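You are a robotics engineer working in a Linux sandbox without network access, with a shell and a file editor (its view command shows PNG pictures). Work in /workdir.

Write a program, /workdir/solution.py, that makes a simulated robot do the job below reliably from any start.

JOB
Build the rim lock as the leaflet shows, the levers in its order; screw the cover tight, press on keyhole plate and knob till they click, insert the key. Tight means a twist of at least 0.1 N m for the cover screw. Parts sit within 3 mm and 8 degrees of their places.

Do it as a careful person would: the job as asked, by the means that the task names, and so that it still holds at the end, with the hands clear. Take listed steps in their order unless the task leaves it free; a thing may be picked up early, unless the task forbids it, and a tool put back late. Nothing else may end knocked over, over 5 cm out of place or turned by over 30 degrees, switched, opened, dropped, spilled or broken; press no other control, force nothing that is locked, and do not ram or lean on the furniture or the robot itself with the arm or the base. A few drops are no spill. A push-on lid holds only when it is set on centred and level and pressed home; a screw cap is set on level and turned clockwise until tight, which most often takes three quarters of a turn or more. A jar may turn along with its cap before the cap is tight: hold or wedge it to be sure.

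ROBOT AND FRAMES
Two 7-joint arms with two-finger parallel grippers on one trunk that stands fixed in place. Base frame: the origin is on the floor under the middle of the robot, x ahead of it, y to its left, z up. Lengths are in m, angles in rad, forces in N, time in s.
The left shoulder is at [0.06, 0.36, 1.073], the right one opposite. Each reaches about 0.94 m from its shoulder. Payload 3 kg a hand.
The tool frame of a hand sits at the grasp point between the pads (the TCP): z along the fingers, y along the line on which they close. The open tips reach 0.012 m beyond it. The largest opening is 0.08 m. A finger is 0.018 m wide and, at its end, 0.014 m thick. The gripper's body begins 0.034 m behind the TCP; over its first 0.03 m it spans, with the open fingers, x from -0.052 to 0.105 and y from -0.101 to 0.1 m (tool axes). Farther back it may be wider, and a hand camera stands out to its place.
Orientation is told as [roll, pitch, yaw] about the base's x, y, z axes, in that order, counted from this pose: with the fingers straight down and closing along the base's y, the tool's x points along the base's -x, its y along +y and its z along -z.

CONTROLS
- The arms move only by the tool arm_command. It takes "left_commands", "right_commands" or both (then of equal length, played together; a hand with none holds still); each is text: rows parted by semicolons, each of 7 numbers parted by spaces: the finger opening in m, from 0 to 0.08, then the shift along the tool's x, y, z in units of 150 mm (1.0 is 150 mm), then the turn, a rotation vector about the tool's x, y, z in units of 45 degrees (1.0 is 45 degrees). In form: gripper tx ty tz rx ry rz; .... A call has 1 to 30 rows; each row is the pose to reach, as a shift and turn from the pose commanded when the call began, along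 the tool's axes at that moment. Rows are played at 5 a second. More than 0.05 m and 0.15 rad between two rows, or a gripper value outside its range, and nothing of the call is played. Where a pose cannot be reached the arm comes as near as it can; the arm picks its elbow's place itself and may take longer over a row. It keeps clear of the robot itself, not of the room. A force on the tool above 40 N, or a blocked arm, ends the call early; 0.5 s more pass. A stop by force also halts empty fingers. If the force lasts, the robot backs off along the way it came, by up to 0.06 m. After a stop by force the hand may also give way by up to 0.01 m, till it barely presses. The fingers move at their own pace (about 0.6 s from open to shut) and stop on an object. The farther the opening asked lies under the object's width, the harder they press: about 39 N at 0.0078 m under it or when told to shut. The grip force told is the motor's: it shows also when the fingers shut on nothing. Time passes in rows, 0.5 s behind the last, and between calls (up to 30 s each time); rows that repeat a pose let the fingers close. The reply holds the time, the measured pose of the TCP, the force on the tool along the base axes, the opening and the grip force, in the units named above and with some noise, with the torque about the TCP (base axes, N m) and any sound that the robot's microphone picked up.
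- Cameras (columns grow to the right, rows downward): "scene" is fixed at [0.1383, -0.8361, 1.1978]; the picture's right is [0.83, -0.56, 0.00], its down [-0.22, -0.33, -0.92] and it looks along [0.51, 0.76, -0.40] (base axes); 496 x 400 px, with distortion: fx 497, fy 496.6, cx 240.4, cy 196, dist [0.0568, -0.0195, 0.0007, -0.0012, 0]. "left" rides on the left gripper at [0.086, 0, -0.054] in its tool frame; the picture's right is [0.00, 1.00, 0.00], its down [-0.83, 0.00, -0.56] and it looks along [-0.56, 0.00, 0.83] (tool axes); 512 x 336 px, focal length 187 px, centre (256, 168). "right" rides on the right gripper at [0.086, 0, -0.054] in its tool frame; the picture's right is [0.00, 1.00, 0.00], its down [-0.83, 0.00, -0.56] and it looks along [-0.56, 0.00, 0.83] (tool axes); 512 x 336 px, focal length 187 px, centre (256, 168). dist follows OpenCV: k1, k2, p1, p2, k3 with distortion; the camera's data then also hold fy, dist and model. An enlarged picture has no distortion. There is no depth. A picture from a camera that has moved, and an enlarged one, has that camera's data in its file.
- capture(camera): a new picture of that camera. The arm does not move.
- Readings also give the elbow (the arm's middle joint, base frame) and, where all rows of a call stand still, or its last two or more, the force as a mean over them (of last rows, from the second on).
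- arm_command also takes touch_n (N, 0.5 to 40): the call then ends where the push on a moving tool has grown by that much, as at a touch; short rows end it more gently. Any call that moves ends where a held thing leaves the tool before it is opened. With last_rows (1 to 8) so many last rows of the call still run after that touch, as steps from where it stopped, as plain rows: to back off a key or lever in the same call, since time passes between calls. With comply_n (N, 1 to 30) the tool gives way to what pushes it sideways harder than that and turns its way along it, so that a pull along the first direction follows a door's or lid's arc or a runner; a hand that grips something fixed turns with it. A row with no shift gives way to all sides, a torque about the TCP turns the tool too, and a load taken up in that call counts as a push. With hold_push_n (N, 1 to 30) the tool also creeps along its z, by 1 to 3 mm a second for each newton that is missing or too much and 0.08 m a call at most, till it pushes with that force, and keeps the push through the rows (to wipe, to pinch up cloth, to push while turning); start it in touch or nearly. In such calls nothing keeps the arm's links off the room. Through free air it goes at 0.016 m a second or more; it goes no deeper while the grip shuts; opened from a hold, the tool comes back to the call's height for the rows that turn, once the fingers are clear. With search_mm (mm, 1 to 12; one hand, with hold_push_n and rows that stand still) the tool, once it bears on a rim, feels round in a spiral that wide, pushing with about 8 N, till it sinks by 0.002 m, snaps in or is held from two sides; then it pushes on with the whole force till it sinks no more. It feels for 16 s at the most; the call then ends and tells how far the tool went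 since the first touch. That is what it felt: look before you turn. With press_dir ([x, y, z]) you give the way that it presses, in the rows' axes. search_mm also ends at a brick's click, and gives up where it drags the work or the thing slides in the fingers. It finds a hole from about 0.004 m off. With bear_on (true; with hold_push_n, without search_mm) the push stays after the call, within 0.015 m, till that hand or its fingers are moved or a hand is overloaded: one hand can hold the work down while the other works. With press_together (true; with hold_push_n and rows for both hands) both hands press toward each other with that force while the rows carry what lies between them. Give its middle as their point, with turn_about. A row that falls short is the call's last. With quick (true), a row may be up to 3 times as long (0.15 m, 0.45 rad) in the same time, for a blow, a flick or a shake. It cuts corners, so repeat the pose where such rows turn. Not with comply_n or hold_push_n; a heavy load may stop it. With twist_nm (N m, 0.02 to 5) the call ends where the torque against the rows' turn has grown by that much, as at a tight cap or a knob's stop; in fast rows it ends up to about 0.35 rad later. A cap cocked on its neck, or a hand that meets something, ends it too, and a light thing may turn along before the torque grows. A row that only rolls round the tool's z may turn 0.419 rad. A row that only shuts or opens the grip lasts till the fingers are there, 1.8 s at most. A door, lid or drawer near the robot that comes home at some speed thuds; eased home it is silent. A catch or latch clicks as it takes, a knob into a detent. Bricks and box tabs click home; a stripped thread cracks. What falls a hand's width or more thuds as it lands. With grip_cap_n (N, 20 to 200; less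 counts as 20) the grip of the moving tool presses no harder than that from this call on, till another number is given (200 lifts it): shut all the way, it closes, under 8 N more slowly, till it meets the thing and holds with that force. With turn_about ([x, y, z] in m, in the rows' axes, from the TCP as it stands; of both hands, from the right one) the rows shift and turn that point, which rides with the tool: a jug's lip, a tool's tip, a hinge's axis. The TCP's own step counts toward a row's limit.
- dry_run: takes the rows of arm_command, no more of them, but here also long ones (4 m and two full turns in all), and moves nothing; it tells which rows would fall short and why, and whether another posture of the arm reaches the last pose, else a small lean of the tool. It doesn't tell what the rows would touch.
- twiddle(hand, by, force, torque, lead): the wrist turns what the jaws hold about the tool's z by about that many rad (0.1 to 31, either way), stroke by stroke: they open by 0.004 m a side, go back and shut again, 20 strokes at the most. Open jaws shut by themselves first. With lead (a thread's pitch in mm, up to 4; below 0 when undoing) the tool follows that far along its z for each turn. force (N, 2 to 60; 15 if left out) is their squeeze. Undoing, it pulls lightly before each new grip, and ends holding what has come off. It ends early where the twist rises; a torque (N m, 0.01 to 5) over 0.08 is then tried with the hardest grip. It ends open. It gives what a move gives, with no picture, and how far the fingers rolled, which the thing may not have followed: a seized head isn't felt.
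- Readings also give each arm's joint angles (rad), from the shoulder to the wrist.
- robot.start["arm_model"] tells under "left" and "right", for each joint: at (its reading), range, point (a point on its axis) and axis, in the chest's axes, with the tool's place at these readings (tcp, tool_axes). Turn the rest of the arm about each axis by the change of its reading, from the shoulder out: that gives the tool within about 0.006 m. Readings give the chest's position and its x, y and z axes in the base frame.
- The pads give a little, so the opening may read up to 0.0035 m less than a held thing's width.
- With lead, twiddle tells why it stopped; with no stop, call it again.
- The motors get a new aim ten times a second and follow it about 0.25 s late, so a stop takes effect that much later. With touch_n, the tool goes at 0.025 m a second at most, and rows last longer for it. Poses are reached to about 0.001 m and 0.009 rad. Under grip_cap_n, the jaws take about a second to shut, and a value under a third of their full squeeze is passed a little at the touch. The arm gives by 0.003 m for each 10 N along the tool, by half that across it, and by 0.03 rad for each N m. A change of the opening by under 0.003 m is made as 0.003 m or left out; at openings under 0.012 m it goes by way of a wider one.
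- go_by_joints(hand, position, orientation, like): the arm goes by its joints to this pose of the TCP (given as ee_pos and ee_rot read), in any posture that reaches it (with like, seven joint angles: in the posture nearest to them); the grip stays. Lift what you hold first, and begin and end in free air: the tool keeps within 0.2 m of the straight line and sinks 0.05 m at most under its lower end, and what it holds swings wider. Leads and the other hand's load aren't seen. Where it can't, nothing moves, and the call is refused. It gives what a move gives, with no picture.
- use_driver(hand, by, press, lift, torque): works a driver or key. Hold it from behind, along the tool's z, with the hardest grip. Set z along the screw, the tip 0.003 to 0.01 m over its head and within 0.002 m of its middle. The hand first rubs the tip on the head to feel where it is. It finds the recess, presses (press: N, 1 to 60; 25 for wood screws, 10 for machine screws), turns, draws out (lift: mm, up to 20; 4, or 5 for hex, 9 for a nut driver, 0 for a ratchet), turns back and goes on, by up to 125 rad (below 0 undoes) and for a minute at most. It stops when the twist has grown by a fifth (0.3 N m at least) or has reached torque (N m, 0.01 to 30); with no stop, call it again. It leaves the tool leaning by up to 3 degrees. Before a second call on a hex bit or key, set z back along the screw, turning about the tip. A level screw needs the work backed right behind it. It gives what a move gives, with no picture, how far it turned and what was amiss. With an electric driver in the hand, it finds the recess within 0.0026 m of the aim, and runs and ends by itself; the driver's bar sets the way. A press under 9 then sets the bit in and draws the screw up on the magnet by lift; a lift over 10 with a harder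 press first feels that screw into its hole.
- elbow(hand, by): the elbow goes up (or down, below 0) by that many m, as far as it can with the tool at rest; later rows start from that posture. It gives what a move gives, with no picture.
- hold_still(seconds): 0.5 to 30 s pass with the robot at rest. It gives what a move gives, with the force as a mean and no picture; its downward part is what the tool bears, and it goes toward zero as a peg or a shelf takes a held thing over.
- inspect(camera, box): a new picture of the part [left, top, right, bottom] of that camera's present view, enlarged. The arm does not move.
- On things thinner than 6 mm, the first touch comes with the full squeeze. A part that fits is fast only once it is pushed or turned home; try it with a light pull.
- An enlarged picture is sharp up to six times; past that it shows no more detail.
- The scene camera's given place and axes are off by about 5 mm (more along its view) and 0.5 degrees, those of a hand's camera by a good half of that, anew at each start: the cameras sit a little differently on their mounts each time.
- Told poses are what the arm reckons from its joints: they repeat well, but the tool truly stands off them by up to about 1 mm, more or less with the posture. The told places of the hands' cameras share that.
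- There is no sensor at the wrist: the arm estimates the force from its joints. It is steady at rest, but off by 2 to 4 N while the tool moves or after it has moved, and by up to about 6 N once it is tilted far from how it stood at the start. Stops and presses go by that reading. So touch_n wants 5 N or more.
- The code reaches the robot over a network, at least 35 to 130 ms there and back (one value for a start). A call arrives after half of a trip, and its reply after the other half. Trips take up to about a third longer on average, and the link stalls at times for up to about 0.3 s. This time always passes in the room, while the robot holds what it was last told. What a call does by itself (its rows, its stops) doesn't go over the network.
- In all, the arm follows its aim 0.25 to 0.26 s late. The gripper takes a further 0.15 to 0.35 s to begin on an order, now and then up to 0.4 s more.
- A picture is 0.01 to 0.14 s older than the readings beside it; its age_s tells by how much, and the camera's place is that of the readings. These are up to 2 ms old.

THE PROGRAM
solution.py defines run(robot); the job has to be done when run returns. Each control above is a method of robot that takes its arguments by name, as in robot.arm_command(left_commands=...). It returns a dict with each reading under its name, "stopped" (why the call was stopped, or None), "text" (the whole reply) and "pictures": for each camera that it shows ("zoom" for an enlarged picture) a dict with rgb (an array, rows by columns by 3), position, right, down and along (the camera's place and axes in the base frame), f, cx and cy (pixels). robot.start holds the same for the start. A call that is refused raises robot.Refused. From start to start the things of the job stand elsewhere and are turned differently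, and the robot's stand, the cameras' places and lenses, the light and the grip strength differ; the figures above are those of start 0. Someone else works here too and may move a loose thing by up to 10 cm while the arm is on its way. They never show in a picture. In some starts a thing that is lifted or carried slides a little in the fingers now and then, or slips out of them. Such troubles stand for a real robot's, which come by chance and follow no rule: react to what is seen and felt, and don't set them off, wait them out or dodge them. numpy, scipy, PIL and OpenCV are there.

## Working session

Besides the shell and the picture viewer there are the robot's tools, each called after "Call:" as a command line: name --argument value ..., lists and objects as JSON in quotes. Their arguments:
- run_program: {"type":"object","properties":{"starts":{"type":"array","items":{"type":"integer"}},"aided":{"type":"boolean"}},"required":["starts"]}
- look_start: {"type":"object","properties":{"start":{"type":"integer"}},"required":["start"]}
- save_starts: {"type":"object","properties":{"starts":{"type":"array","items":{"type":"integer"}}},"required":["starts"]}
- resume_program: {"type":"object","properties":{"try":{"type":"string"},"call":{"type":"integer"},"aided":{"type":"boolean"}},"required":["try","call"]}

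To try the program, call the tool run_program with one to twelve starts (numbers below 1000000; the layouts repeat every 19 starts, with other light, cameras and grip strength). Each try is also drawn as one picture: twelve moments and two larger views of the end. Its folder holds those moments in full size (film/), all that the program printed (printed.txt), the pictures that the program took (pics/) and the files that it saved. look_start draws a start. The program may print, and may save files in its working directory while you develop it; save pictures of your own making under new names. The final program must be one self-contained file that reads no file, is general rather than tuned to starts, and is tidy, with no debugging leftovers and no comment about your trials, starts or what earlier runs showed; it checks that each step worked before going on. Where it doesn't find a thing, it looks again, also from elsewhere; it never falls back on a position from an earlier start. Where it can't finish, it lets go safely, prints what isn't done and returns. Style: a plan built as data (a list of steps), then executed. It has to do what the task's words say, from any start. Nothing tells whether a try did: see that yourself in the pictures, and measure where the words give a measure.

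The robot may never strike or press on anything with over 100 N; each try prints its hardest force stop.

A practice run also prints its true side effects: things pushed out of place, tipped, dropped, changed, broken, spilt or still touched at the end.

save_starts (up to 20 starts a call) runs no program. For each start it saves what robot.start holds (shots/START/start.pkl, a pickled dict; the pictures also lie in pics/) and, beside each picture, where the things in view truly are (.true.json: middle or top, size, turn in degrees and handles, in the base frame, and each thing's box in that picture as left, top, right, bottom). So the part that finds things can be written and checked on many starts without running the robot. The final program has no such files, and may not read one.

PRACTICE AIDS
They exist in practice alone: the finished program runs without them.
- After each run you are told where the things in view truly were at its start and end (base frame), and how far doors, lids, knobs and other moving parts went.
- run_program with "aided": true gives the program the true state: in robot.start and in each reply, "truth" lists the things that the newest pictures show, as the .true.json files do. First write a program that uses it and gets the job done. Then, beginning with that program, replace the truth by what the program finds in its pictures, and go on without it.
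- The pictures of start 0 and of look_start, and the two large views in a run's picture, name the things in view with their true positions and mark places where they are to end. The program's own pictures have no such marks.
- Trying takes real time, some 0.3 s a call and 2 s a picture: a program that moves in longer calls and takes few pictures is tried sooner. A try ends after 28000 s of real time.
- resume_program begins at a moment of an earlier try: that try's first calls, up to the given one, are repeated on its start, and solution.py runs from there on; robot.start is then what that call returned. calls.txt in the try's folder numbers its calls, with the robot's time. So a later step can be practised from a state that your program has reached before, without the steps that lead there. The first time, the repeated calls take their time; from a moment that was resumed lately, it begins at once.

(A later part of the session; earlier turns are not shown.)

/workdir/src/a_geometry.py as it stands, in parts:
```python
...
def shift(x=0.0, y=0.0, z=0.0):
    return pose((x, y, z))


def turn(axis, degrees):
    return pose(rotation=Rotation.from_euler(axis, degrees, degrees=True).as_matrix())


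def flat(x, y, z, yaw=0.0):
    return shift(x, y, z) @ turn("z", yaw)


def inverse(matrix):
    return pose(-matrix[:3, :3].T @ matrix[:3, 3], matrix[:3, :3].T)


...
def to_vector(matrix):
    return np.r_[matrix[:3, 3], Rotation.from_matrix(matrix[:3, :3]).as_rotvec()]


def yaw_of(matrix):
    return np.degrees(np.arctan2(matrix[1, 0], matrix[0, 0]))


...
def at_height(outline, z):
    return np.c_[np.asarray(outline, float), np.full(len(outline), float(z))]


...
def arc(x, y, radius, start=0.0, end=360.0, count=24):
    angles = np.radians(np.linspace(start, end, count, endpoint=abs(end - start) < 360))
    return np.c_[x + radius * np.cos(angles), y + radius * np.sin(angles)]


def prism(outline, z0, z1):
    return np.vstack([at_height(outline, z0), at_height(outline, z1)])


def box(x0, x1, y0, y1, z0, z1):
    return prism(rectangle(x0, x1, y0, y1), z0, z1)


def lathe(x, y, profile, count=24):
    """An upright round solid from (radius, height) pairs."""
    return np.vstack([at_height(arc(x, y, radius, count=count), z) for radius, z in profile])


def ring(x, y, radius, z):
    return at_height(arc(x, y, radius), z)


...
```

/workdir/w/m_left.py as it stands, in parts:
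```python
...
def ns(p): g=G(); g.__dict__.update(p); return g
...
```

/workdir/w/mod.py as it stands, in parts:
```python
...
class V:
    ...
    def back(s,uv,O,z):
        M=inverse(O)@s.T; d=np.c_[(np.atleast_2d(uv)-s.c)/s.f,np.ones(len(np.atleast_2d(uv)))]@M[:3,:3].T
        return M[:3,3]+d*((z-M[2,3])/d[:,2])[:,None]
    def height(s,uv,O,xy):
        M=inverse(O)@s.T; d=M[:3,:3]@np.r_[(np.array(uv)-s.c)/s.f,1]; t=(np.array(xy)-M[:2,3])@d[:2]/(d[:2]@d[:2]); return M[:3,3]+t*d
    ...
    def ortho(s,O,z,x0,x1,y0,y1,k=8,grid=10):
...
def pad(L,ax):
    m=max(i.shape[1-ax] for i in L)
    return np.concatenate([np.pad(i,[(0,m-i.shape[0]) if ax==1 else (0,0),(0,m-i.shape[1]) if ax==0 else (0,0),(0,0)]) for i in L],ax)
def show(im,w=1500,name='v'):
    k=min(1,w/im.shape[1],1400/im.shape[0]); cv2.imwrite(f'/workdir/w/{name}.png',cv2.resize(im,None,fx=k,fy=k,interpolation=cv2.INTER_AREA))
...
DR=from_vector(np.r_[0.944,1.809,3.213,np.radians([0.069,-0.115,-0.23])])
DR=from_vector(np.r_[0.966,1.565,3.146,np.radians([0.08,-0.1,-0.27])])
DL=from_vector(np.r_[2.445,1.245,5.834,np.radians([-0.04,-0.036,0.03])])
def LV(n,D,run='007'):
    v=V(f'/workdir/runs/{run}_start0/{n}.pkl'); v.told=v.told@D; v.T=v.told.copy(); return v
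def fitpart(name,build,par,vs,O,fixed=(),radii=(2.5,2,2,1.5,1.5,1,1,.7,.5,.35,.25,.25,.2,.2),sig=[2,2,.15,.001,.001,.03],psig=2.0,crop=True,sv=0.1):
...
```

View /workdir/w/v.png

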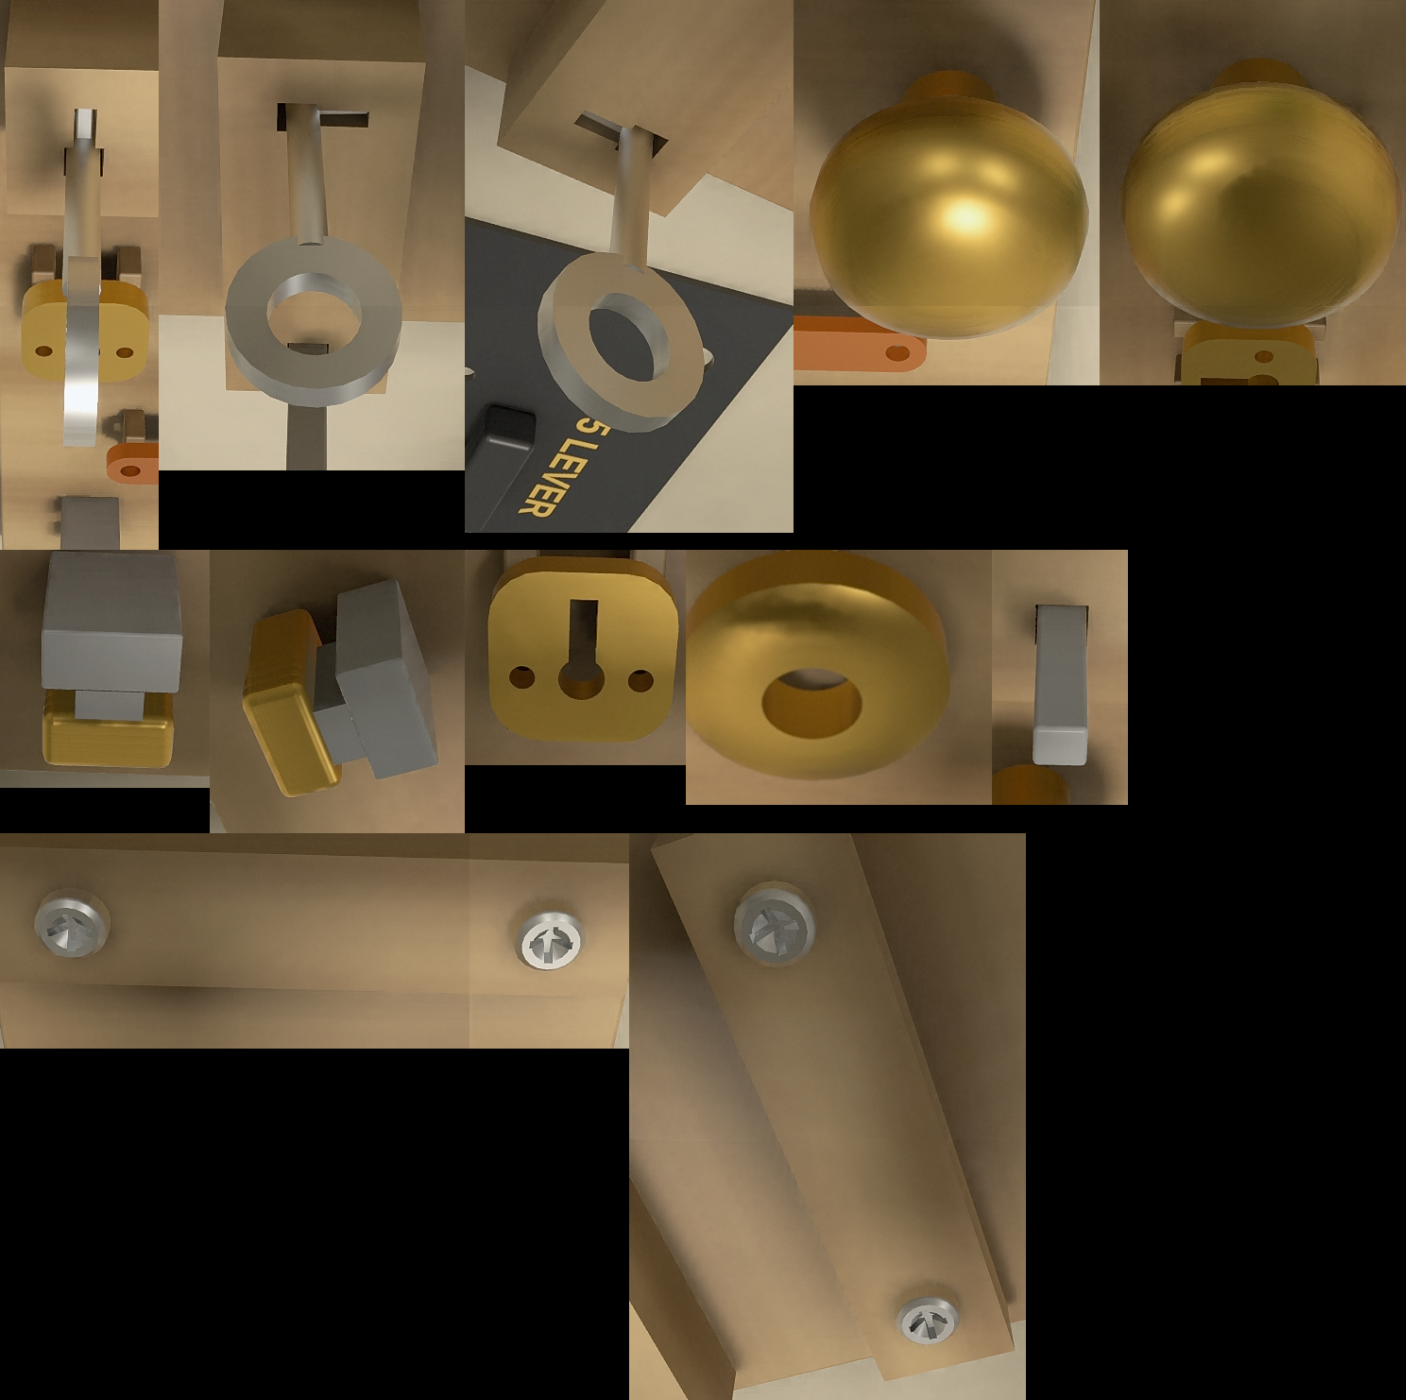

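```bash
cd /workdir/w; python3 - <<'E'
from mod import *
O=flat(784.98,-281.45,740,-91.84)
v=LV('rack_side',DR,'006'); k=2838/2576
P=lambda *u:np.array(u,float).reshape(-1,2)*k
print('board',v.back(P(377,33,2304,90),O,8)); 
for n,b,t in [('keyblock',(1552,96),(1586,187)),('keyblock',(1787,101),(1849,194)),('keyblock',(1466,490),(1481,595)),('scrblock',(1980,108),(2025,156)),('scrblock',(2132,112),(2189,160))]:
    p=v.back(P(*b),O,8)[0]; print(n,p,v.height(P(*t)[0],O,p[:2]))
print('knob',v.back(P(1175,415,1272,415),O,8))
print('plate',v.back(P(1196,226,1196,179,1198,270,1285,228,1122,200,1313,200,1220,152,1220,294),O,22))
print('key',v.back(P(1645,248,1634,283,1695,249,1758,259,1752,278),O,33)); print('spindle',v.back(P(1572,541,1620,541),O,33)); print('screw',v.back(P(2080,248),O,23.5))
a=LV('rackB_top',DR,'006').ortho(O,8,-62,62,-30,70,k=5)
b=LV('rackA_top',DR,'006').ortho(O,33,-62,62,-200,-20,k=4)
c=LV('cover_0',DR).ortho(flat(698,-454,740,-82),3,-85,85,-62,62,k=4.5)
d=LV('tray_top',DL,'006').ortho(flat(683.03,174.03,740,-101.84),8,-140,90,-70,90,k=3.3)
e=LV('driver_0',DR).ortho(flat(620,-70,740,-90),13,-130,130,-40,40,k=5)
show(pad([pad([pad([a,c],0),b],1),pad([d,],1),e],0),1400)
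E
```

```text
board [[  55.213   70.48     8.   ]
 [  55.447 -217.738    8.   ]]
keyblock [  50.238 -103.92     8.   ] [  50.25  -103.946   29.628]
keyblock [  50.607 -140.025    8.   ] [  50.377 -139.771   29.695]
keyblock [ -49.266 -103.881    8.   ] [ -49.334 -103.582   30.324]
scrblock [  50.376 -170.053    8.   ] [  50.272 -169.971   19.822]
scrblock [  50.474 -193.741    8.   ] [  50.518 -193.77    19.971]
knob [[-27.387 -44.191   8.   ]
 [-26.685 -63.043   8.   ]]
plate [[ 34.42  -50.445  22.   ]
 [ 43.453 -50.602  22.   ]
 [ 25.39  -50.596  22.   ]
 [ 34.506 -63.718  22.   ]
 [ 39.099 -39.71   22.   ]
 [ 40.115 -67.637  22.   ]
 [ 48.497 -54.079  22.   ]
 [ 20.325 -53.962  22.   ]]
key [[  42.573 -112.778   33.   ]
 [  35.916 -112.767   33.   ]
 [  42.639 -119.65    33.   ]
 [  41.105 -128.798   33.   ]
 [  37.484 -129.021   33.   ]]
spindle [[ -26.796 -115.998   33.   ]
 [ -26.479 -124.386   33.   ]]
screw [[  36.201 -182.341   23.5  ]]
```

View /workdir/w/v.png

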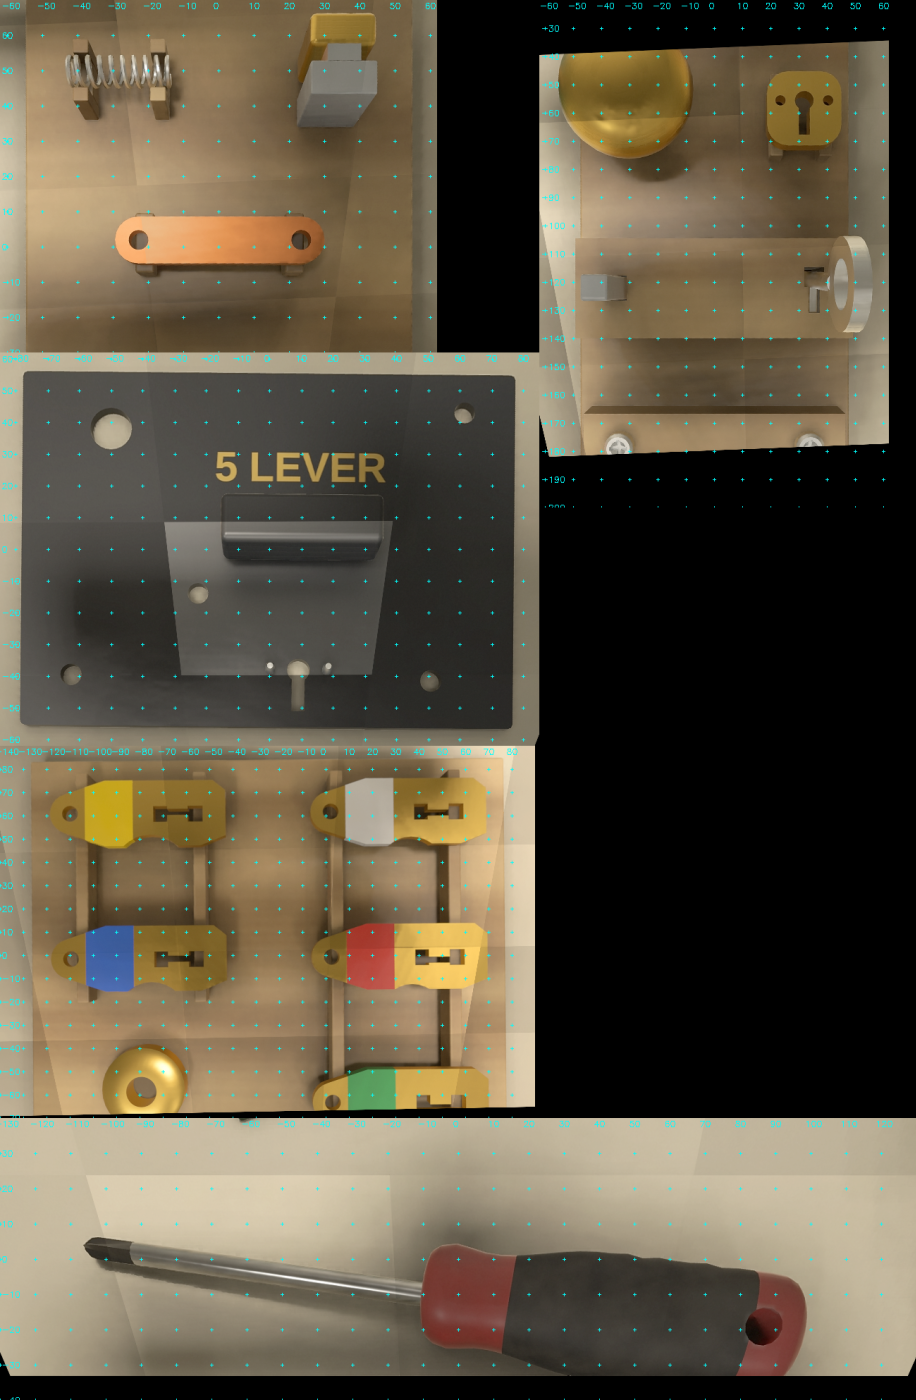

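```bash
cd /workdir/w; cat > m_right.py <<'E'
from mod import *
from m_left import ns
RK=flat(784.98,-281.45,739.8,-91.84)
def rack(p):
    g=ns(p); return dict(solids=[box(-g.w,g.w,g.y0,g.y1,0,g.t),box(-g.kw,g.kw,g.k0,g.k1,g.t,g.kh),box(-g.kw,g.kw,g.s0,g.s1,g.t,g.sh)])
def snib(p):
    g=ns(p); return dict(solids=[box(-g.w,g.w,g.y0,g.y1,0,g.H),box(-g.n,g.n,g.y1,g.y2,g.nz,g.nH),box(-g.W,g.W,g.y2,g.y3,g.bz,g.bH)])
def rr(x0,x1,y0,y1,r,n=6): return np.vstack([arc(x1-r,y1-r,r,0,90,n),arc(x0+r,y1-r,r,90,180,n),arc(x0+r,y0+r,r,180,270,n),arc(x1-r,y0+r,r,270,360,n)])
def plate(p):
    g=ns(p); return dict(solids=[prism(rr(-g.w,g.w,g.y0,g.y1,g.R),0,g.t)],outlines=[at_height(np.vstack([arc(0,0,g.r,-55,235,16),[(-g.sw,g.sy),(g.sw,g.sy)]]),g.t),ring(g.h,0,g.hr,g.t),ring(-g.h,0,g.hr,g.t)])
ZK=[20,22,25,29,33,37,41,44,46]
def knob(p):
    g=ns(p); e=lambda a:(g.R*np.cos(a),g.zc+g.b*np.sin(a))
    return dict(solids=[lathe(0,0,[(g.r,0),(g.r,g.zc-8)]),lathe(0,0,[e(a) for a in np.radians([-70,-55,-40,-27,-13,0,13,27,40,55,70,85])],32)])
def key(p):
    g=ns(p); yz=lambda o,x:np.c_[np.full(len(o),x),o]
    return dict(solids=[lathe(0,0,[(g.r,0),(g.r,g.zc-g.R+1)]),np.vstack([yz(arc(0,g.zc,g.R),x) for x in(-g.t,g.t)])],outlines=[yz(arc(0,g.zc,g.h),x) for x in(-g.t,g.t)],blanks=[box(-20,20,-18,18,-5,22)])
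def spindle(p):
    g=ns(p); return dict(solids=[box(-g.w,g.w,-g.w,g.w,0,g.H)],blanks=[box(-20,20,-18,18,-5,22)])
def screw(p):
    g=ns(p); return dict(solids=[lathe(0,0,[(g.R,0),(g.R,g.z),(g.r,g.H)])],outlines=[ring(0,0,g.c,g.H)])
def rose(p):
    g=ns(p); return dict(solids=[lathe(0,0,[(g.R,0),(g.R,g.z0),(g.r1,6.5),(g.r2,g.H)],32)],outlines=[ring(0,0,g.r,g.H)])
def cover(p):
    g=ns(p); return dict(solids=[prism(rr(-78,78,-g.W,g.W,1.5,3),0,g.t),box(g.x0,g.x1,g.y0,g.y1,g.t,g.H)]+[lathe(10+s*g.pd,-38,[(g.pr,g.t),(g.pr,g.pz),(g.pt,g.ph)]) for s in(-1,1)],
      outlines=[ring(-22,-14,g.a,g.t),ring(62,44,g.b,g.t),ring(52,-41,g.c,g.t),ring(-62,-40,g.d,g.t),ring(-50,38,g.e,g.t),at_height(np.vstack([arc(10,-38,g.r,-55,235,16),[(10-g.sw,g.sy),(10+g.sw,g.sy)]]),g.t)])
if __name__=='__main__':
    R=[];rel=lambda W:print('   in rack',(inverse(RK)@W)[:3,3],round(yaw_of(inverse(RK)@W),2))
    Z=[2,2,.5,.001,.001,.03];L=lambda n,k:[LV(f'{n}_{i}',DR) for i in range(k)]; o=lambda n:LV(n,DR,'006')
    i,W=fitpart('rack',rack,dict(w=55,y0=-218,y1=70,t=8,kw=50,k0=-140,k1=-104,kh=30,s0=-194,s1=-170,sh=20),[o('rack_side'),o('rackA_top'),o('rackB_top'),*L('screws',3),*L('key',3)],RK,sig=[.2,.05,.1,.001,.001,.01],radii=(1,)*5+(.7,.5,.35,.3));rel(W)
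    i,W=fitpart('snib',snib,dict(w=8,y0=-10,y1=-1.5,H=20,n=4,y2=3,nz=6,nH=20,W=8,y3=10,bz=0,bH=20),L('snib',3)+[o('rack_side'),o('rackB_top')],RK@shift(31,44,8),fixed=['y0'],sig=[2,2,.15,.001,.001,.03]); R+=i[:2];rel(W)
    i,W=fitpart('plate',plate,dict(w=14,y0=-17,y1=11,R=8,t=6,r=3.5,sw=2,sy=-13.2,h=9,hr=1.9),L('plate',4)+[o('rack_side'),o('rackA_top')],RK@shift(34.4,-50.5,16),sig=Z); R+=i[:2];rel(W)
    i,W=fitpart('knob',knob,dict(r=9,R=22.5,zc=30,b=15),L('knob',3)+[o('rack_side')],RK@shift(-27,-53.5,8),radii=(3,3,3,4,4,3,3,2,2,1.5,1,.7,.5,.5),sig=[2,2,.15,.001,.001,.001]); R+=i[:2];rel(W)
    R2=[]
    i,W=fitpart('key',key,dict(r=3,zc=64,R=13,t=2.5,h=6.5),L('key',3)+[o('rackA_top')],RK@shift(37.3,-117,8)@turn('x',3),sig=[2,2,.15,.03,.03,.03]); R2+=i[:2];rel(W); print(to_vector(inverse(RK)@W))
    i,W=fitpart('spindle',spindle,dict(w=4,H=50),L('spindle',2)+[o('rack_side'),o('rackA_top')],RK@shift(-35,-121,8),sig=[2,2,.15,.005,.005,.03]); R2+=i[:1];rel(W)
    for s in(-1,1):
        i,W=fitpart('screw',screw,dict(R=5.5,z=2.5,r=4.5,H=4,c=3),L('screws',3)+[o('rack_side')]*(s>0),RK@shift(36*s,-182,20),sig=[2,2,.15,.001,.001,.001],radii=(1.5,)*4+(1,1,.7,.5,.35,.25,.2)); R2+=i[:2];rel(W)
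    i,W=fitpart('rose',rose,dict(R=16.5,z0=4,r1=14,r2=8,H=9,r=6.2),[LV(f'rose_{i}',DL) for i in range(3)]+[LV('tray_top',DL,'006')],flat(646.5,261,747.3,-101),sig=[2,2,.15,.001,.001,.001]); R2+=i[:2]
    i,W=fitpart('cover',cover,dict(W=56,t=3,x0=-14,x1=34,y0=-3,y1=11,H=13,pd=9,pr=1.6,pz=5,pt=1,ph=6.5,a=3.1,b=3.1,c=3.1,d=3.1,e=6.4,r=3.5,sw=2,sy=-51),L('cover',3)+[o('cover_top')],flat(698,-454,739.8,-82))
    show(pad([pad(R,1),pad(R2,1)],0),1500)
E
python3 m_right.py
```

```text
== rack
n 3337 median |e| 0.019
w=54.94  y0=-218.58  y1=71.15  t=7.63  kw=50.17  k0=-140.05  k1=-103.92  kh=29.74  s0=-194.18  s1=-170.07  sh=19.67
pose [ 785.087 -281.454  739.993] -91.81 0.06
   in rack [0.001 0.107 0.193] 0.03
== snib
n 1604 median |e| 0.051
w=8.03  y1=-2.00  H=20.48  n=4.07  y2=3.13  nz=5.91  nH=20.91  W=8.00  y3=10.01  bz=1.72  bH=19.85
pose [ 828.196 -312.961  747.084] -91.97 0.06
   in rack [30.107 44.206  7.284] -0.13
== plate
n 2613 median |e| 0.013
w=14.11  y0=-17.12  y1=11.08  R=8.09  t=6.08  r=3.57  sw=2.05  sy=-13.01  h=9.05  hr=1.95
pose [ 733.165 -313.743  755.525] -91.8 0.04
   in rack [ 33.94  -50.751  15.725] 0.04
== knob
n 1923 median |e| 0.114
r=9.70  R=23.29  zc=29.88  b=15.49
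pose [ 732.03  -249.469  748.179] -91.83 0.26
   in rack [-30.264 -53.949   8.379] 0.01
== key
n 1703 median |e| 0.015
r=3.04  zc=63.89  R=13.06  t=2.25  h=6.39
pose [ 666.106 -313.681  747.233] -91.79 3.0
   in rack [  36.031 -117.777    7.433] 0.05
[  36.031 -117.777    7.433    0.052    0.006    0.001]
== spindle
n 470 median |e| 0.035
w=3.97  H=49.94
pose [ 664.157 -241.112  747.583] -90.85 0.35
   in rack [ -36.437 -122.056    7.783] 0.99
== screw
n 503 median |e| 0.019
R=5.49  z=0.41?  r=4.39  H=4.12  c=2.89
pose [ 604.324 -239.557  759.5  ] -91.84 0.05
   in rack [ -36.071 -181.908   19.7  ] -0.0
== screw
n 806 median |e| 0.024
R=5.46  z=2.72  r=4.38  H=4.05  c=2.90
pose [ 601.976 -311.776  759.718] -91.84 0.02
   in rack [  36.187 -181.936   19.918] -0.0
== rose
n 1720 median |e| 0.02
R=17.07  z0=6.27  r1=14.00?  r2=8.00?  H=8.88  r=6.15
pose [645.04  260.063 747.755] -101.01 0.1
== cover
n 4254 median |e| 0.015
W=56.02  t=3.01  x0=-13.76  x1=33.58  y0=-3.16  y1=10.06  H=12.72  pd=9.00  pr=1.53  pz=4.05?  pt=0.94  ph=6.55  a=3.28  b=3.29  c=3.38  d=3.37  e=6.58  r=3.59  sw=2.09  sy=-50.98
pose [ 698.317 -453.192  739.351] -82.52 0.03
```

View /workdir/w/v.png

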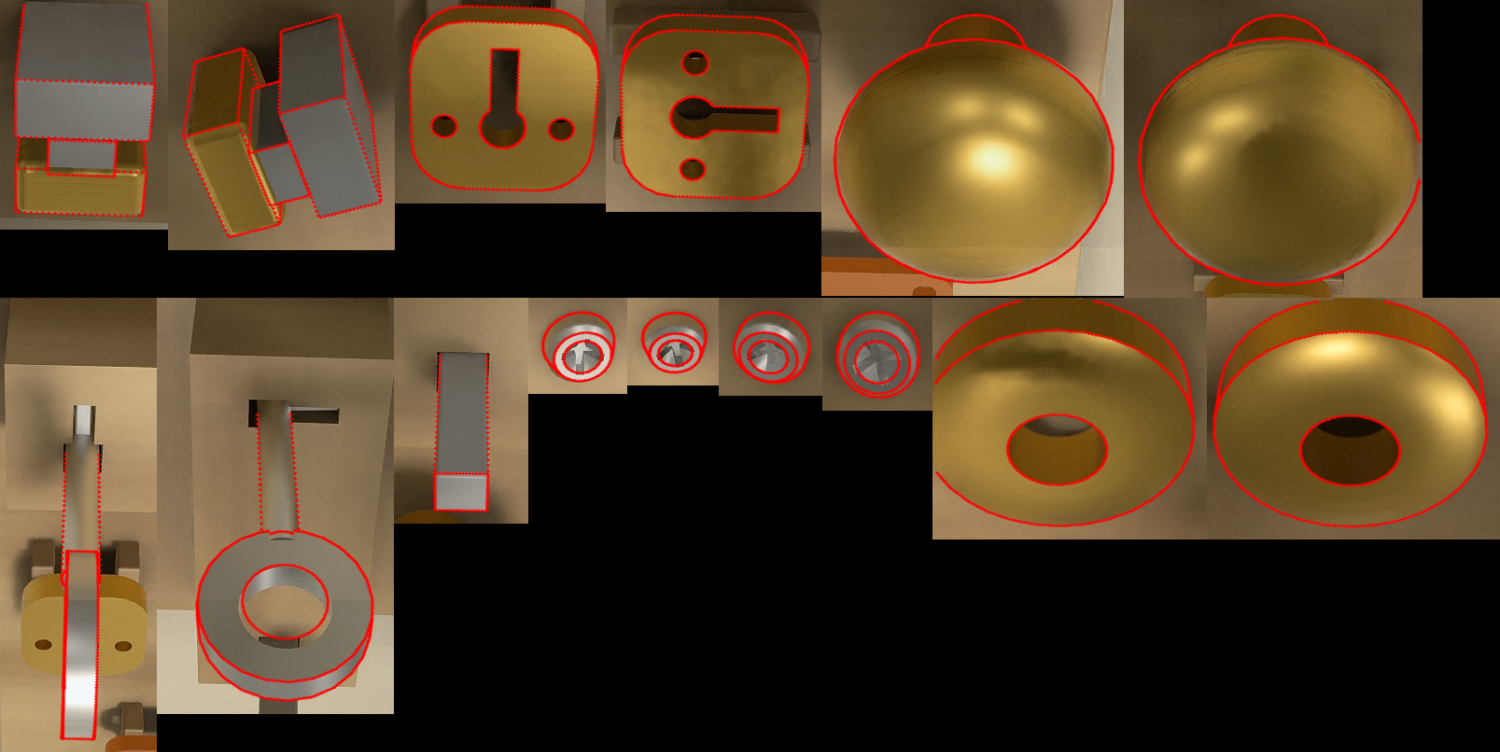

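```bash
cd /workdir && ls -la . src w runs && cat src/a_geometry.py
```

```text
.:
total 40
drwxr-xr-x  8 agent agent 4096 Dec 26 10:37 .
drwxr-xr-x 22 root  root  4096 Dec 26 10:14 ..
drwxr-xr-x  2 agent agent 4096 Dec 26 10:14 pics
drwxr-xr-x  8 agent agent 4096 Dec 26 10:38 runs
drwxr-xr-x 21 agent agent 4096 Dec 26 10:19 shots
-rw-r--r--  1 agent agent 5933 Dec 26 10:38 solution.py
drwxr-xr-x  2 agent agent 4096 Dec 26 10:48 src
drwxr-xr-x  3 agent agent 4096 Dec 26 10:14 start0
drwxr-xr-x  2 agent agent 4096 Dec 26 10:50 w

runs:
total 32
drwxr-xr-x 8 agent agent 4096 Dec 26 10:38 .
drwxr-xr-x 8 agent agent 4096 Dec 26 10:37 ..
drwxr-xr-x 4 agent agent 4096 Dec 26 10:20 002_start0
drwxr-xr-x 4 agent agent 4096 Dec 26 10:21 003_start0
drwxr-xr-x 4 agent agent 4096 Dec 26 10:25 004_start0
drwxr-xr-x 4 agent agent 4096 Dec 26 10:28 005_start0
drwxr-xr-x 4 agent agent 4096 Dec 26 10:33 006_start0
drwxr-xr-x 4 agent agent 4096 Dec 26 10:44 007_start0

src:
total 28
drwxr-xr-x 2 agent agent 4096 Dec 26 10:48 .
drwxr-xr-x 8 agent agent 4096 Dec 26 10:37 ..
-rw-r--r-- 1 agent agent 7132 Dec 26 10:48 a_geometry.py
-rw-r--r-- 1 agent agent 9718 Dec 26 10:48 c_vision.py

w:
total 14572
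drwxr-xr-x 2 agent agent    4096 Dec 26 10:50 .
drwxr-xr-x 8 agent agent    4096 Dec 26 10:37 ..
-rw-r--r-- 1 agent agent    3155 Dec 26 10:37 case.pkl
-rw-r--r-- 1 agent agent     582 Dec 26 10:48 fing.pkl
-rw-r--r-- 1 agent agent    3795 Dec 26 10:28 lib0.py
-rw-r--r-- 1 agent agent    2227 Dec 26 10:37 m_case.py
-rw-r--r-- 1 agent agent    1375 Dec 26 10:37 m_case0.py
-rw-r--r-- 1 agent agent    2164 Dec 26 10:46 m_fing.py
-rw-r--r-- 1 agent agent 3981079 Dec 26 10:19 m_left.png
-rw-r--r-- 1 agent agent    2627 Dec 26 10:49 m_left.py
-rw-r--r-- 1 agent agent 3963715 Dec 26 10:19 m_right.png
-rw-r--r-- 1 agent agent    4170 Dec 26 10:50 m_right.py
-rw-r--r-- 1 agent agent 4976472 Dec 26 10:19 m_scene.png
-rw-r--r-- 1 agent agent    6958 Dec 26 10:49 mod.py
-rw-r--r-- 1 agent agent     494 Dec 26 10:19 montage.py
-rw-r--r-- 1 agent agent  940883 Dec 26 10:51 v.png
-rw-r--r-- 1 agent agent  995245 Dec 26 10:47 v2.png
import cv2
import numpy as np
from scipy.spatial import ConvexHull
from scipy.spatial.transform import Rotation

# ----------------------------------------------------------------------------
# Poses (4 x 4 matrices; lengths in mm, angles in degrees unless named otherwise)
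# ----------------------------------------------------------------------------


def pose(position=(0, 0, 0), rotation=None):
    matrix = np.eye(4)
    matrix[:3, 3] = position
    if rotation is not None:
        matrix[:3, :3] = rotation
    return matrix


def shift(x=0.0, y=0.0, z=0.0):
    return pose((x, y, z))


def turn(axis, degrees):
    return pose(rotation=Rotation.from_euler(axis, degrees, degrees=True).as_matrix())


def flat(x, y, z, yaw=0.0):
    return shift(x, y, z) @ turn("z", yaw)


def inverse(matrix):
    return pose(-matrix[:3, :3].T @ matrix[:3, 3], matrix[:3, :3].T)


def apply(matrix, points):
    return np.asarray(points, float) @ matrix[:3, :3].T + matrix[:3, 3]


def from_vector(vector):
    """The pose of a shift (mm) and a rotation vector (rad)."""
    return pose(vector[:3], Rotation.from_rotvec(vector[3:]).as_matrix())


def to_vector(matrix):
    return np.r_[matrix[:3, 3], Rotation.from_matrix(matrix[:3, :3]).as_rotvec()]


def yaw_of(matrix):
    return np.degrees(np.arctan2(matrix[1, 0], matrix[0, 0]))


def tilt_of(matrix):
    return np.degrees(np.arccos(np.clip(matrix[2, 2], -1, 1)))


def wrap(degrees, period=360.0):
    return (degrees + period / 2) % period - period / 2


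def unit(vectors):
    return vectors / np.maximum(np.linalg.norm(vectors, axis=-1, keepdims=True), 1e-9)


# ----------------------------------------------------------------------------
# Shapes: unions of convex solids, with outlines drawn on their upper faces
# ----------------------------------------------------------------------------


def at_height(outline, z):
    return np.c_[np.asarray(outline, float), np.full(len(outline), float(z))]


def rectangle(x0, x1, y0, y1):
    return np.array([(x0, y0), (x1, y0), (x1, y1), (x0, y1)], float)


def arc(x, y, radius, start=0.0, end=360.0, count=24):
    angles = np.radians(np.linspace(start, end, count, endpoint=abs(end - start) < 360))
    return np.c_[x + radius * np.cos(angles), y + radius * np.sin(angles)]


def prism(outline, z0, z1):
    return np.vstack([at_height(outline, z0), at_height(outline, z1)])


def box(x0, x1, y0, y1, z0, z1):
    return prism(rectangle(x0, x1, y0, y1), z0, z1)


def lathe(x, y, profile, count=24):
    """An upright round solid from (radius, height) pairs."""
    return np.vstack([at_height(arc(x, y, radius, count=count), z) for radius, z in profile])


def ring(x, y, radius, z):
    return at_height(arc(x, y, radius), z)


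class Shape:
    """Convex solids that show edges, closed outlines, and solids that only hide."""

    CREASE = np.cos(np.radians(50))

    def __init__(self, solids=(), outlines=(), blanks=(), spacing=1.0):
        self.planes, self.bounds = [], []
        edges, offset = [], 0
        for index, corners in enumerate([*solids, *blanks]):
            hull = ConvexHull(corners)
            self.planes.append(np.unique(hull.equations.round(5), axis=0))
            middle = (corners.min(0) + corners.max(0)) / 2
            self.bounds.append((middle, np.linalg.norm(corners - middle, axis=1).max()))
            if index < len(solids):
                edges += self._hull_edges(hull, offset)
                offset += len(corners)
        up = np.array([0.0, 0.0, 1.0])
        for outline in outlines:
            count = len(outline)
            edges += [(offset + i, offset + (i + 1) % count, up, up, True) for i in range(count)]
            offset += count
        self.corners = np.vstack([*solids, *outlines, *blanks])
        self._sample(edges, spacing)

    def _hull_edges(self, hull, offset):
        edges = []
        for face, (triangle, neighbours) in enumerate(zip(hull.simplices, hull.neighbors)):
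            for k, other in enumerate(neighbours):
                left, right = hull.equations[face, :3], hull.equations[other, :3]
                if face < other and left @ right < 0.9995:
                    edges.append((offset + triangle[k - 1], offset + triangle[k - 2],
                                  left, right, left @ right < self.CREASE))
        return edges

    def _sample(self, edges, spacing):
        rows = []
        for a, b, left, right, crease in edges:
            length = np.linalg.norm(self.corners[a] - self.corners[b])
            count = int(np.clip(round(length / spacing), 1, 12 + length / (4 * spacing)))
            rows += [(a, b, (i + 0.5) / count, crease, *left, *right) for i in range(count)]
        rows = np.array(rows, float).reshape(-1, 10)
        first, second = (self.corners[rows[:, i].astype(int)] for i in (0, 1))
        points = first + rows[:, 2:3] * (second - first)
        real = ~self.contains(points, -0.08)
        for face, other in ((rows[:, 4:7], rows[:, 7:10]), (rows[:, 7:10], rows[:, 4:7])):
            beyond = points + 0.2 * unit(other - (other * face).sum(1, keepdims=True) * face)
            goes_on = self.contains(beyond - 0.03 * face) & ~self.contains(beyond + 0.03 * face)
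            real &= ~(goes_on & ((other * face).sum(1) < self.CREASE))
        rows = rows[real]
        self.ends, self.share = rows[:, :2].astype(int), rows[:, 2:3]
        self.points, self.tangents = points[real], unit(second - first)[real]
        self.crease, self.left, self.right = rows[:, 3] > 0, rows[:, 4:7], rows[:, 7:10]

    def contains(self, points, margin=0.0):
        inside = np.zeros(len(points), bool)
        for planes in self.planes:
            inside |= (points @ planes[:, :3].T + planes[:, 3]).max(1) < margin
        return inside

    def hides(self, points, eye, margin=-0.08):
        """Which of the points lie behind this shape, seen from the eye (all in its frame)."""
        hidden = np.zeros(len(points), bool)
        rays = eye - points
        lengths = np.maximum((rays ** 2).sum(1), 1e-9)
        for planes, (middle, radius) in zip(self.planes, self.bounds):
            nearest = np.clip(((middle - points) * rays).sum(1) / lengths, 0, 1)
            miss = np.linalg.norm(points + nearest[:, None] * rays - middle, axis=1)
            near = np.flatnonzero((miss < radius + abs(margin)) & ~hidden)
            height = points[near] @ planes[:, :3].T + planes[:, 3] - margin
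            rate = rays[near] @ planes[:, :3].T
            rate[np.abs(rate) < 1e-9] = 1e-9
            crossing = -height / rate
            enter = np.where(rate < 0, crossing, 0).max(1, initial=0)
            leave = np.where(rate > 0, crossing, 1).min(1, initial=1)
            hidden[near] = enter < leave
        return hidden

    def seen_from(self, eye):
        """Indices of the edge points that show from the eye (in this shape's frame)."""
        sight = eye - self.points
        left, right = (sight * self.left).sum(1) > 0, (sight * self.right).sum(1) > 0
        shown = np.flatnonzero((left != right) | (self.crease & left))
        return shown[~self.hides(self.points[shown], eye)]
```

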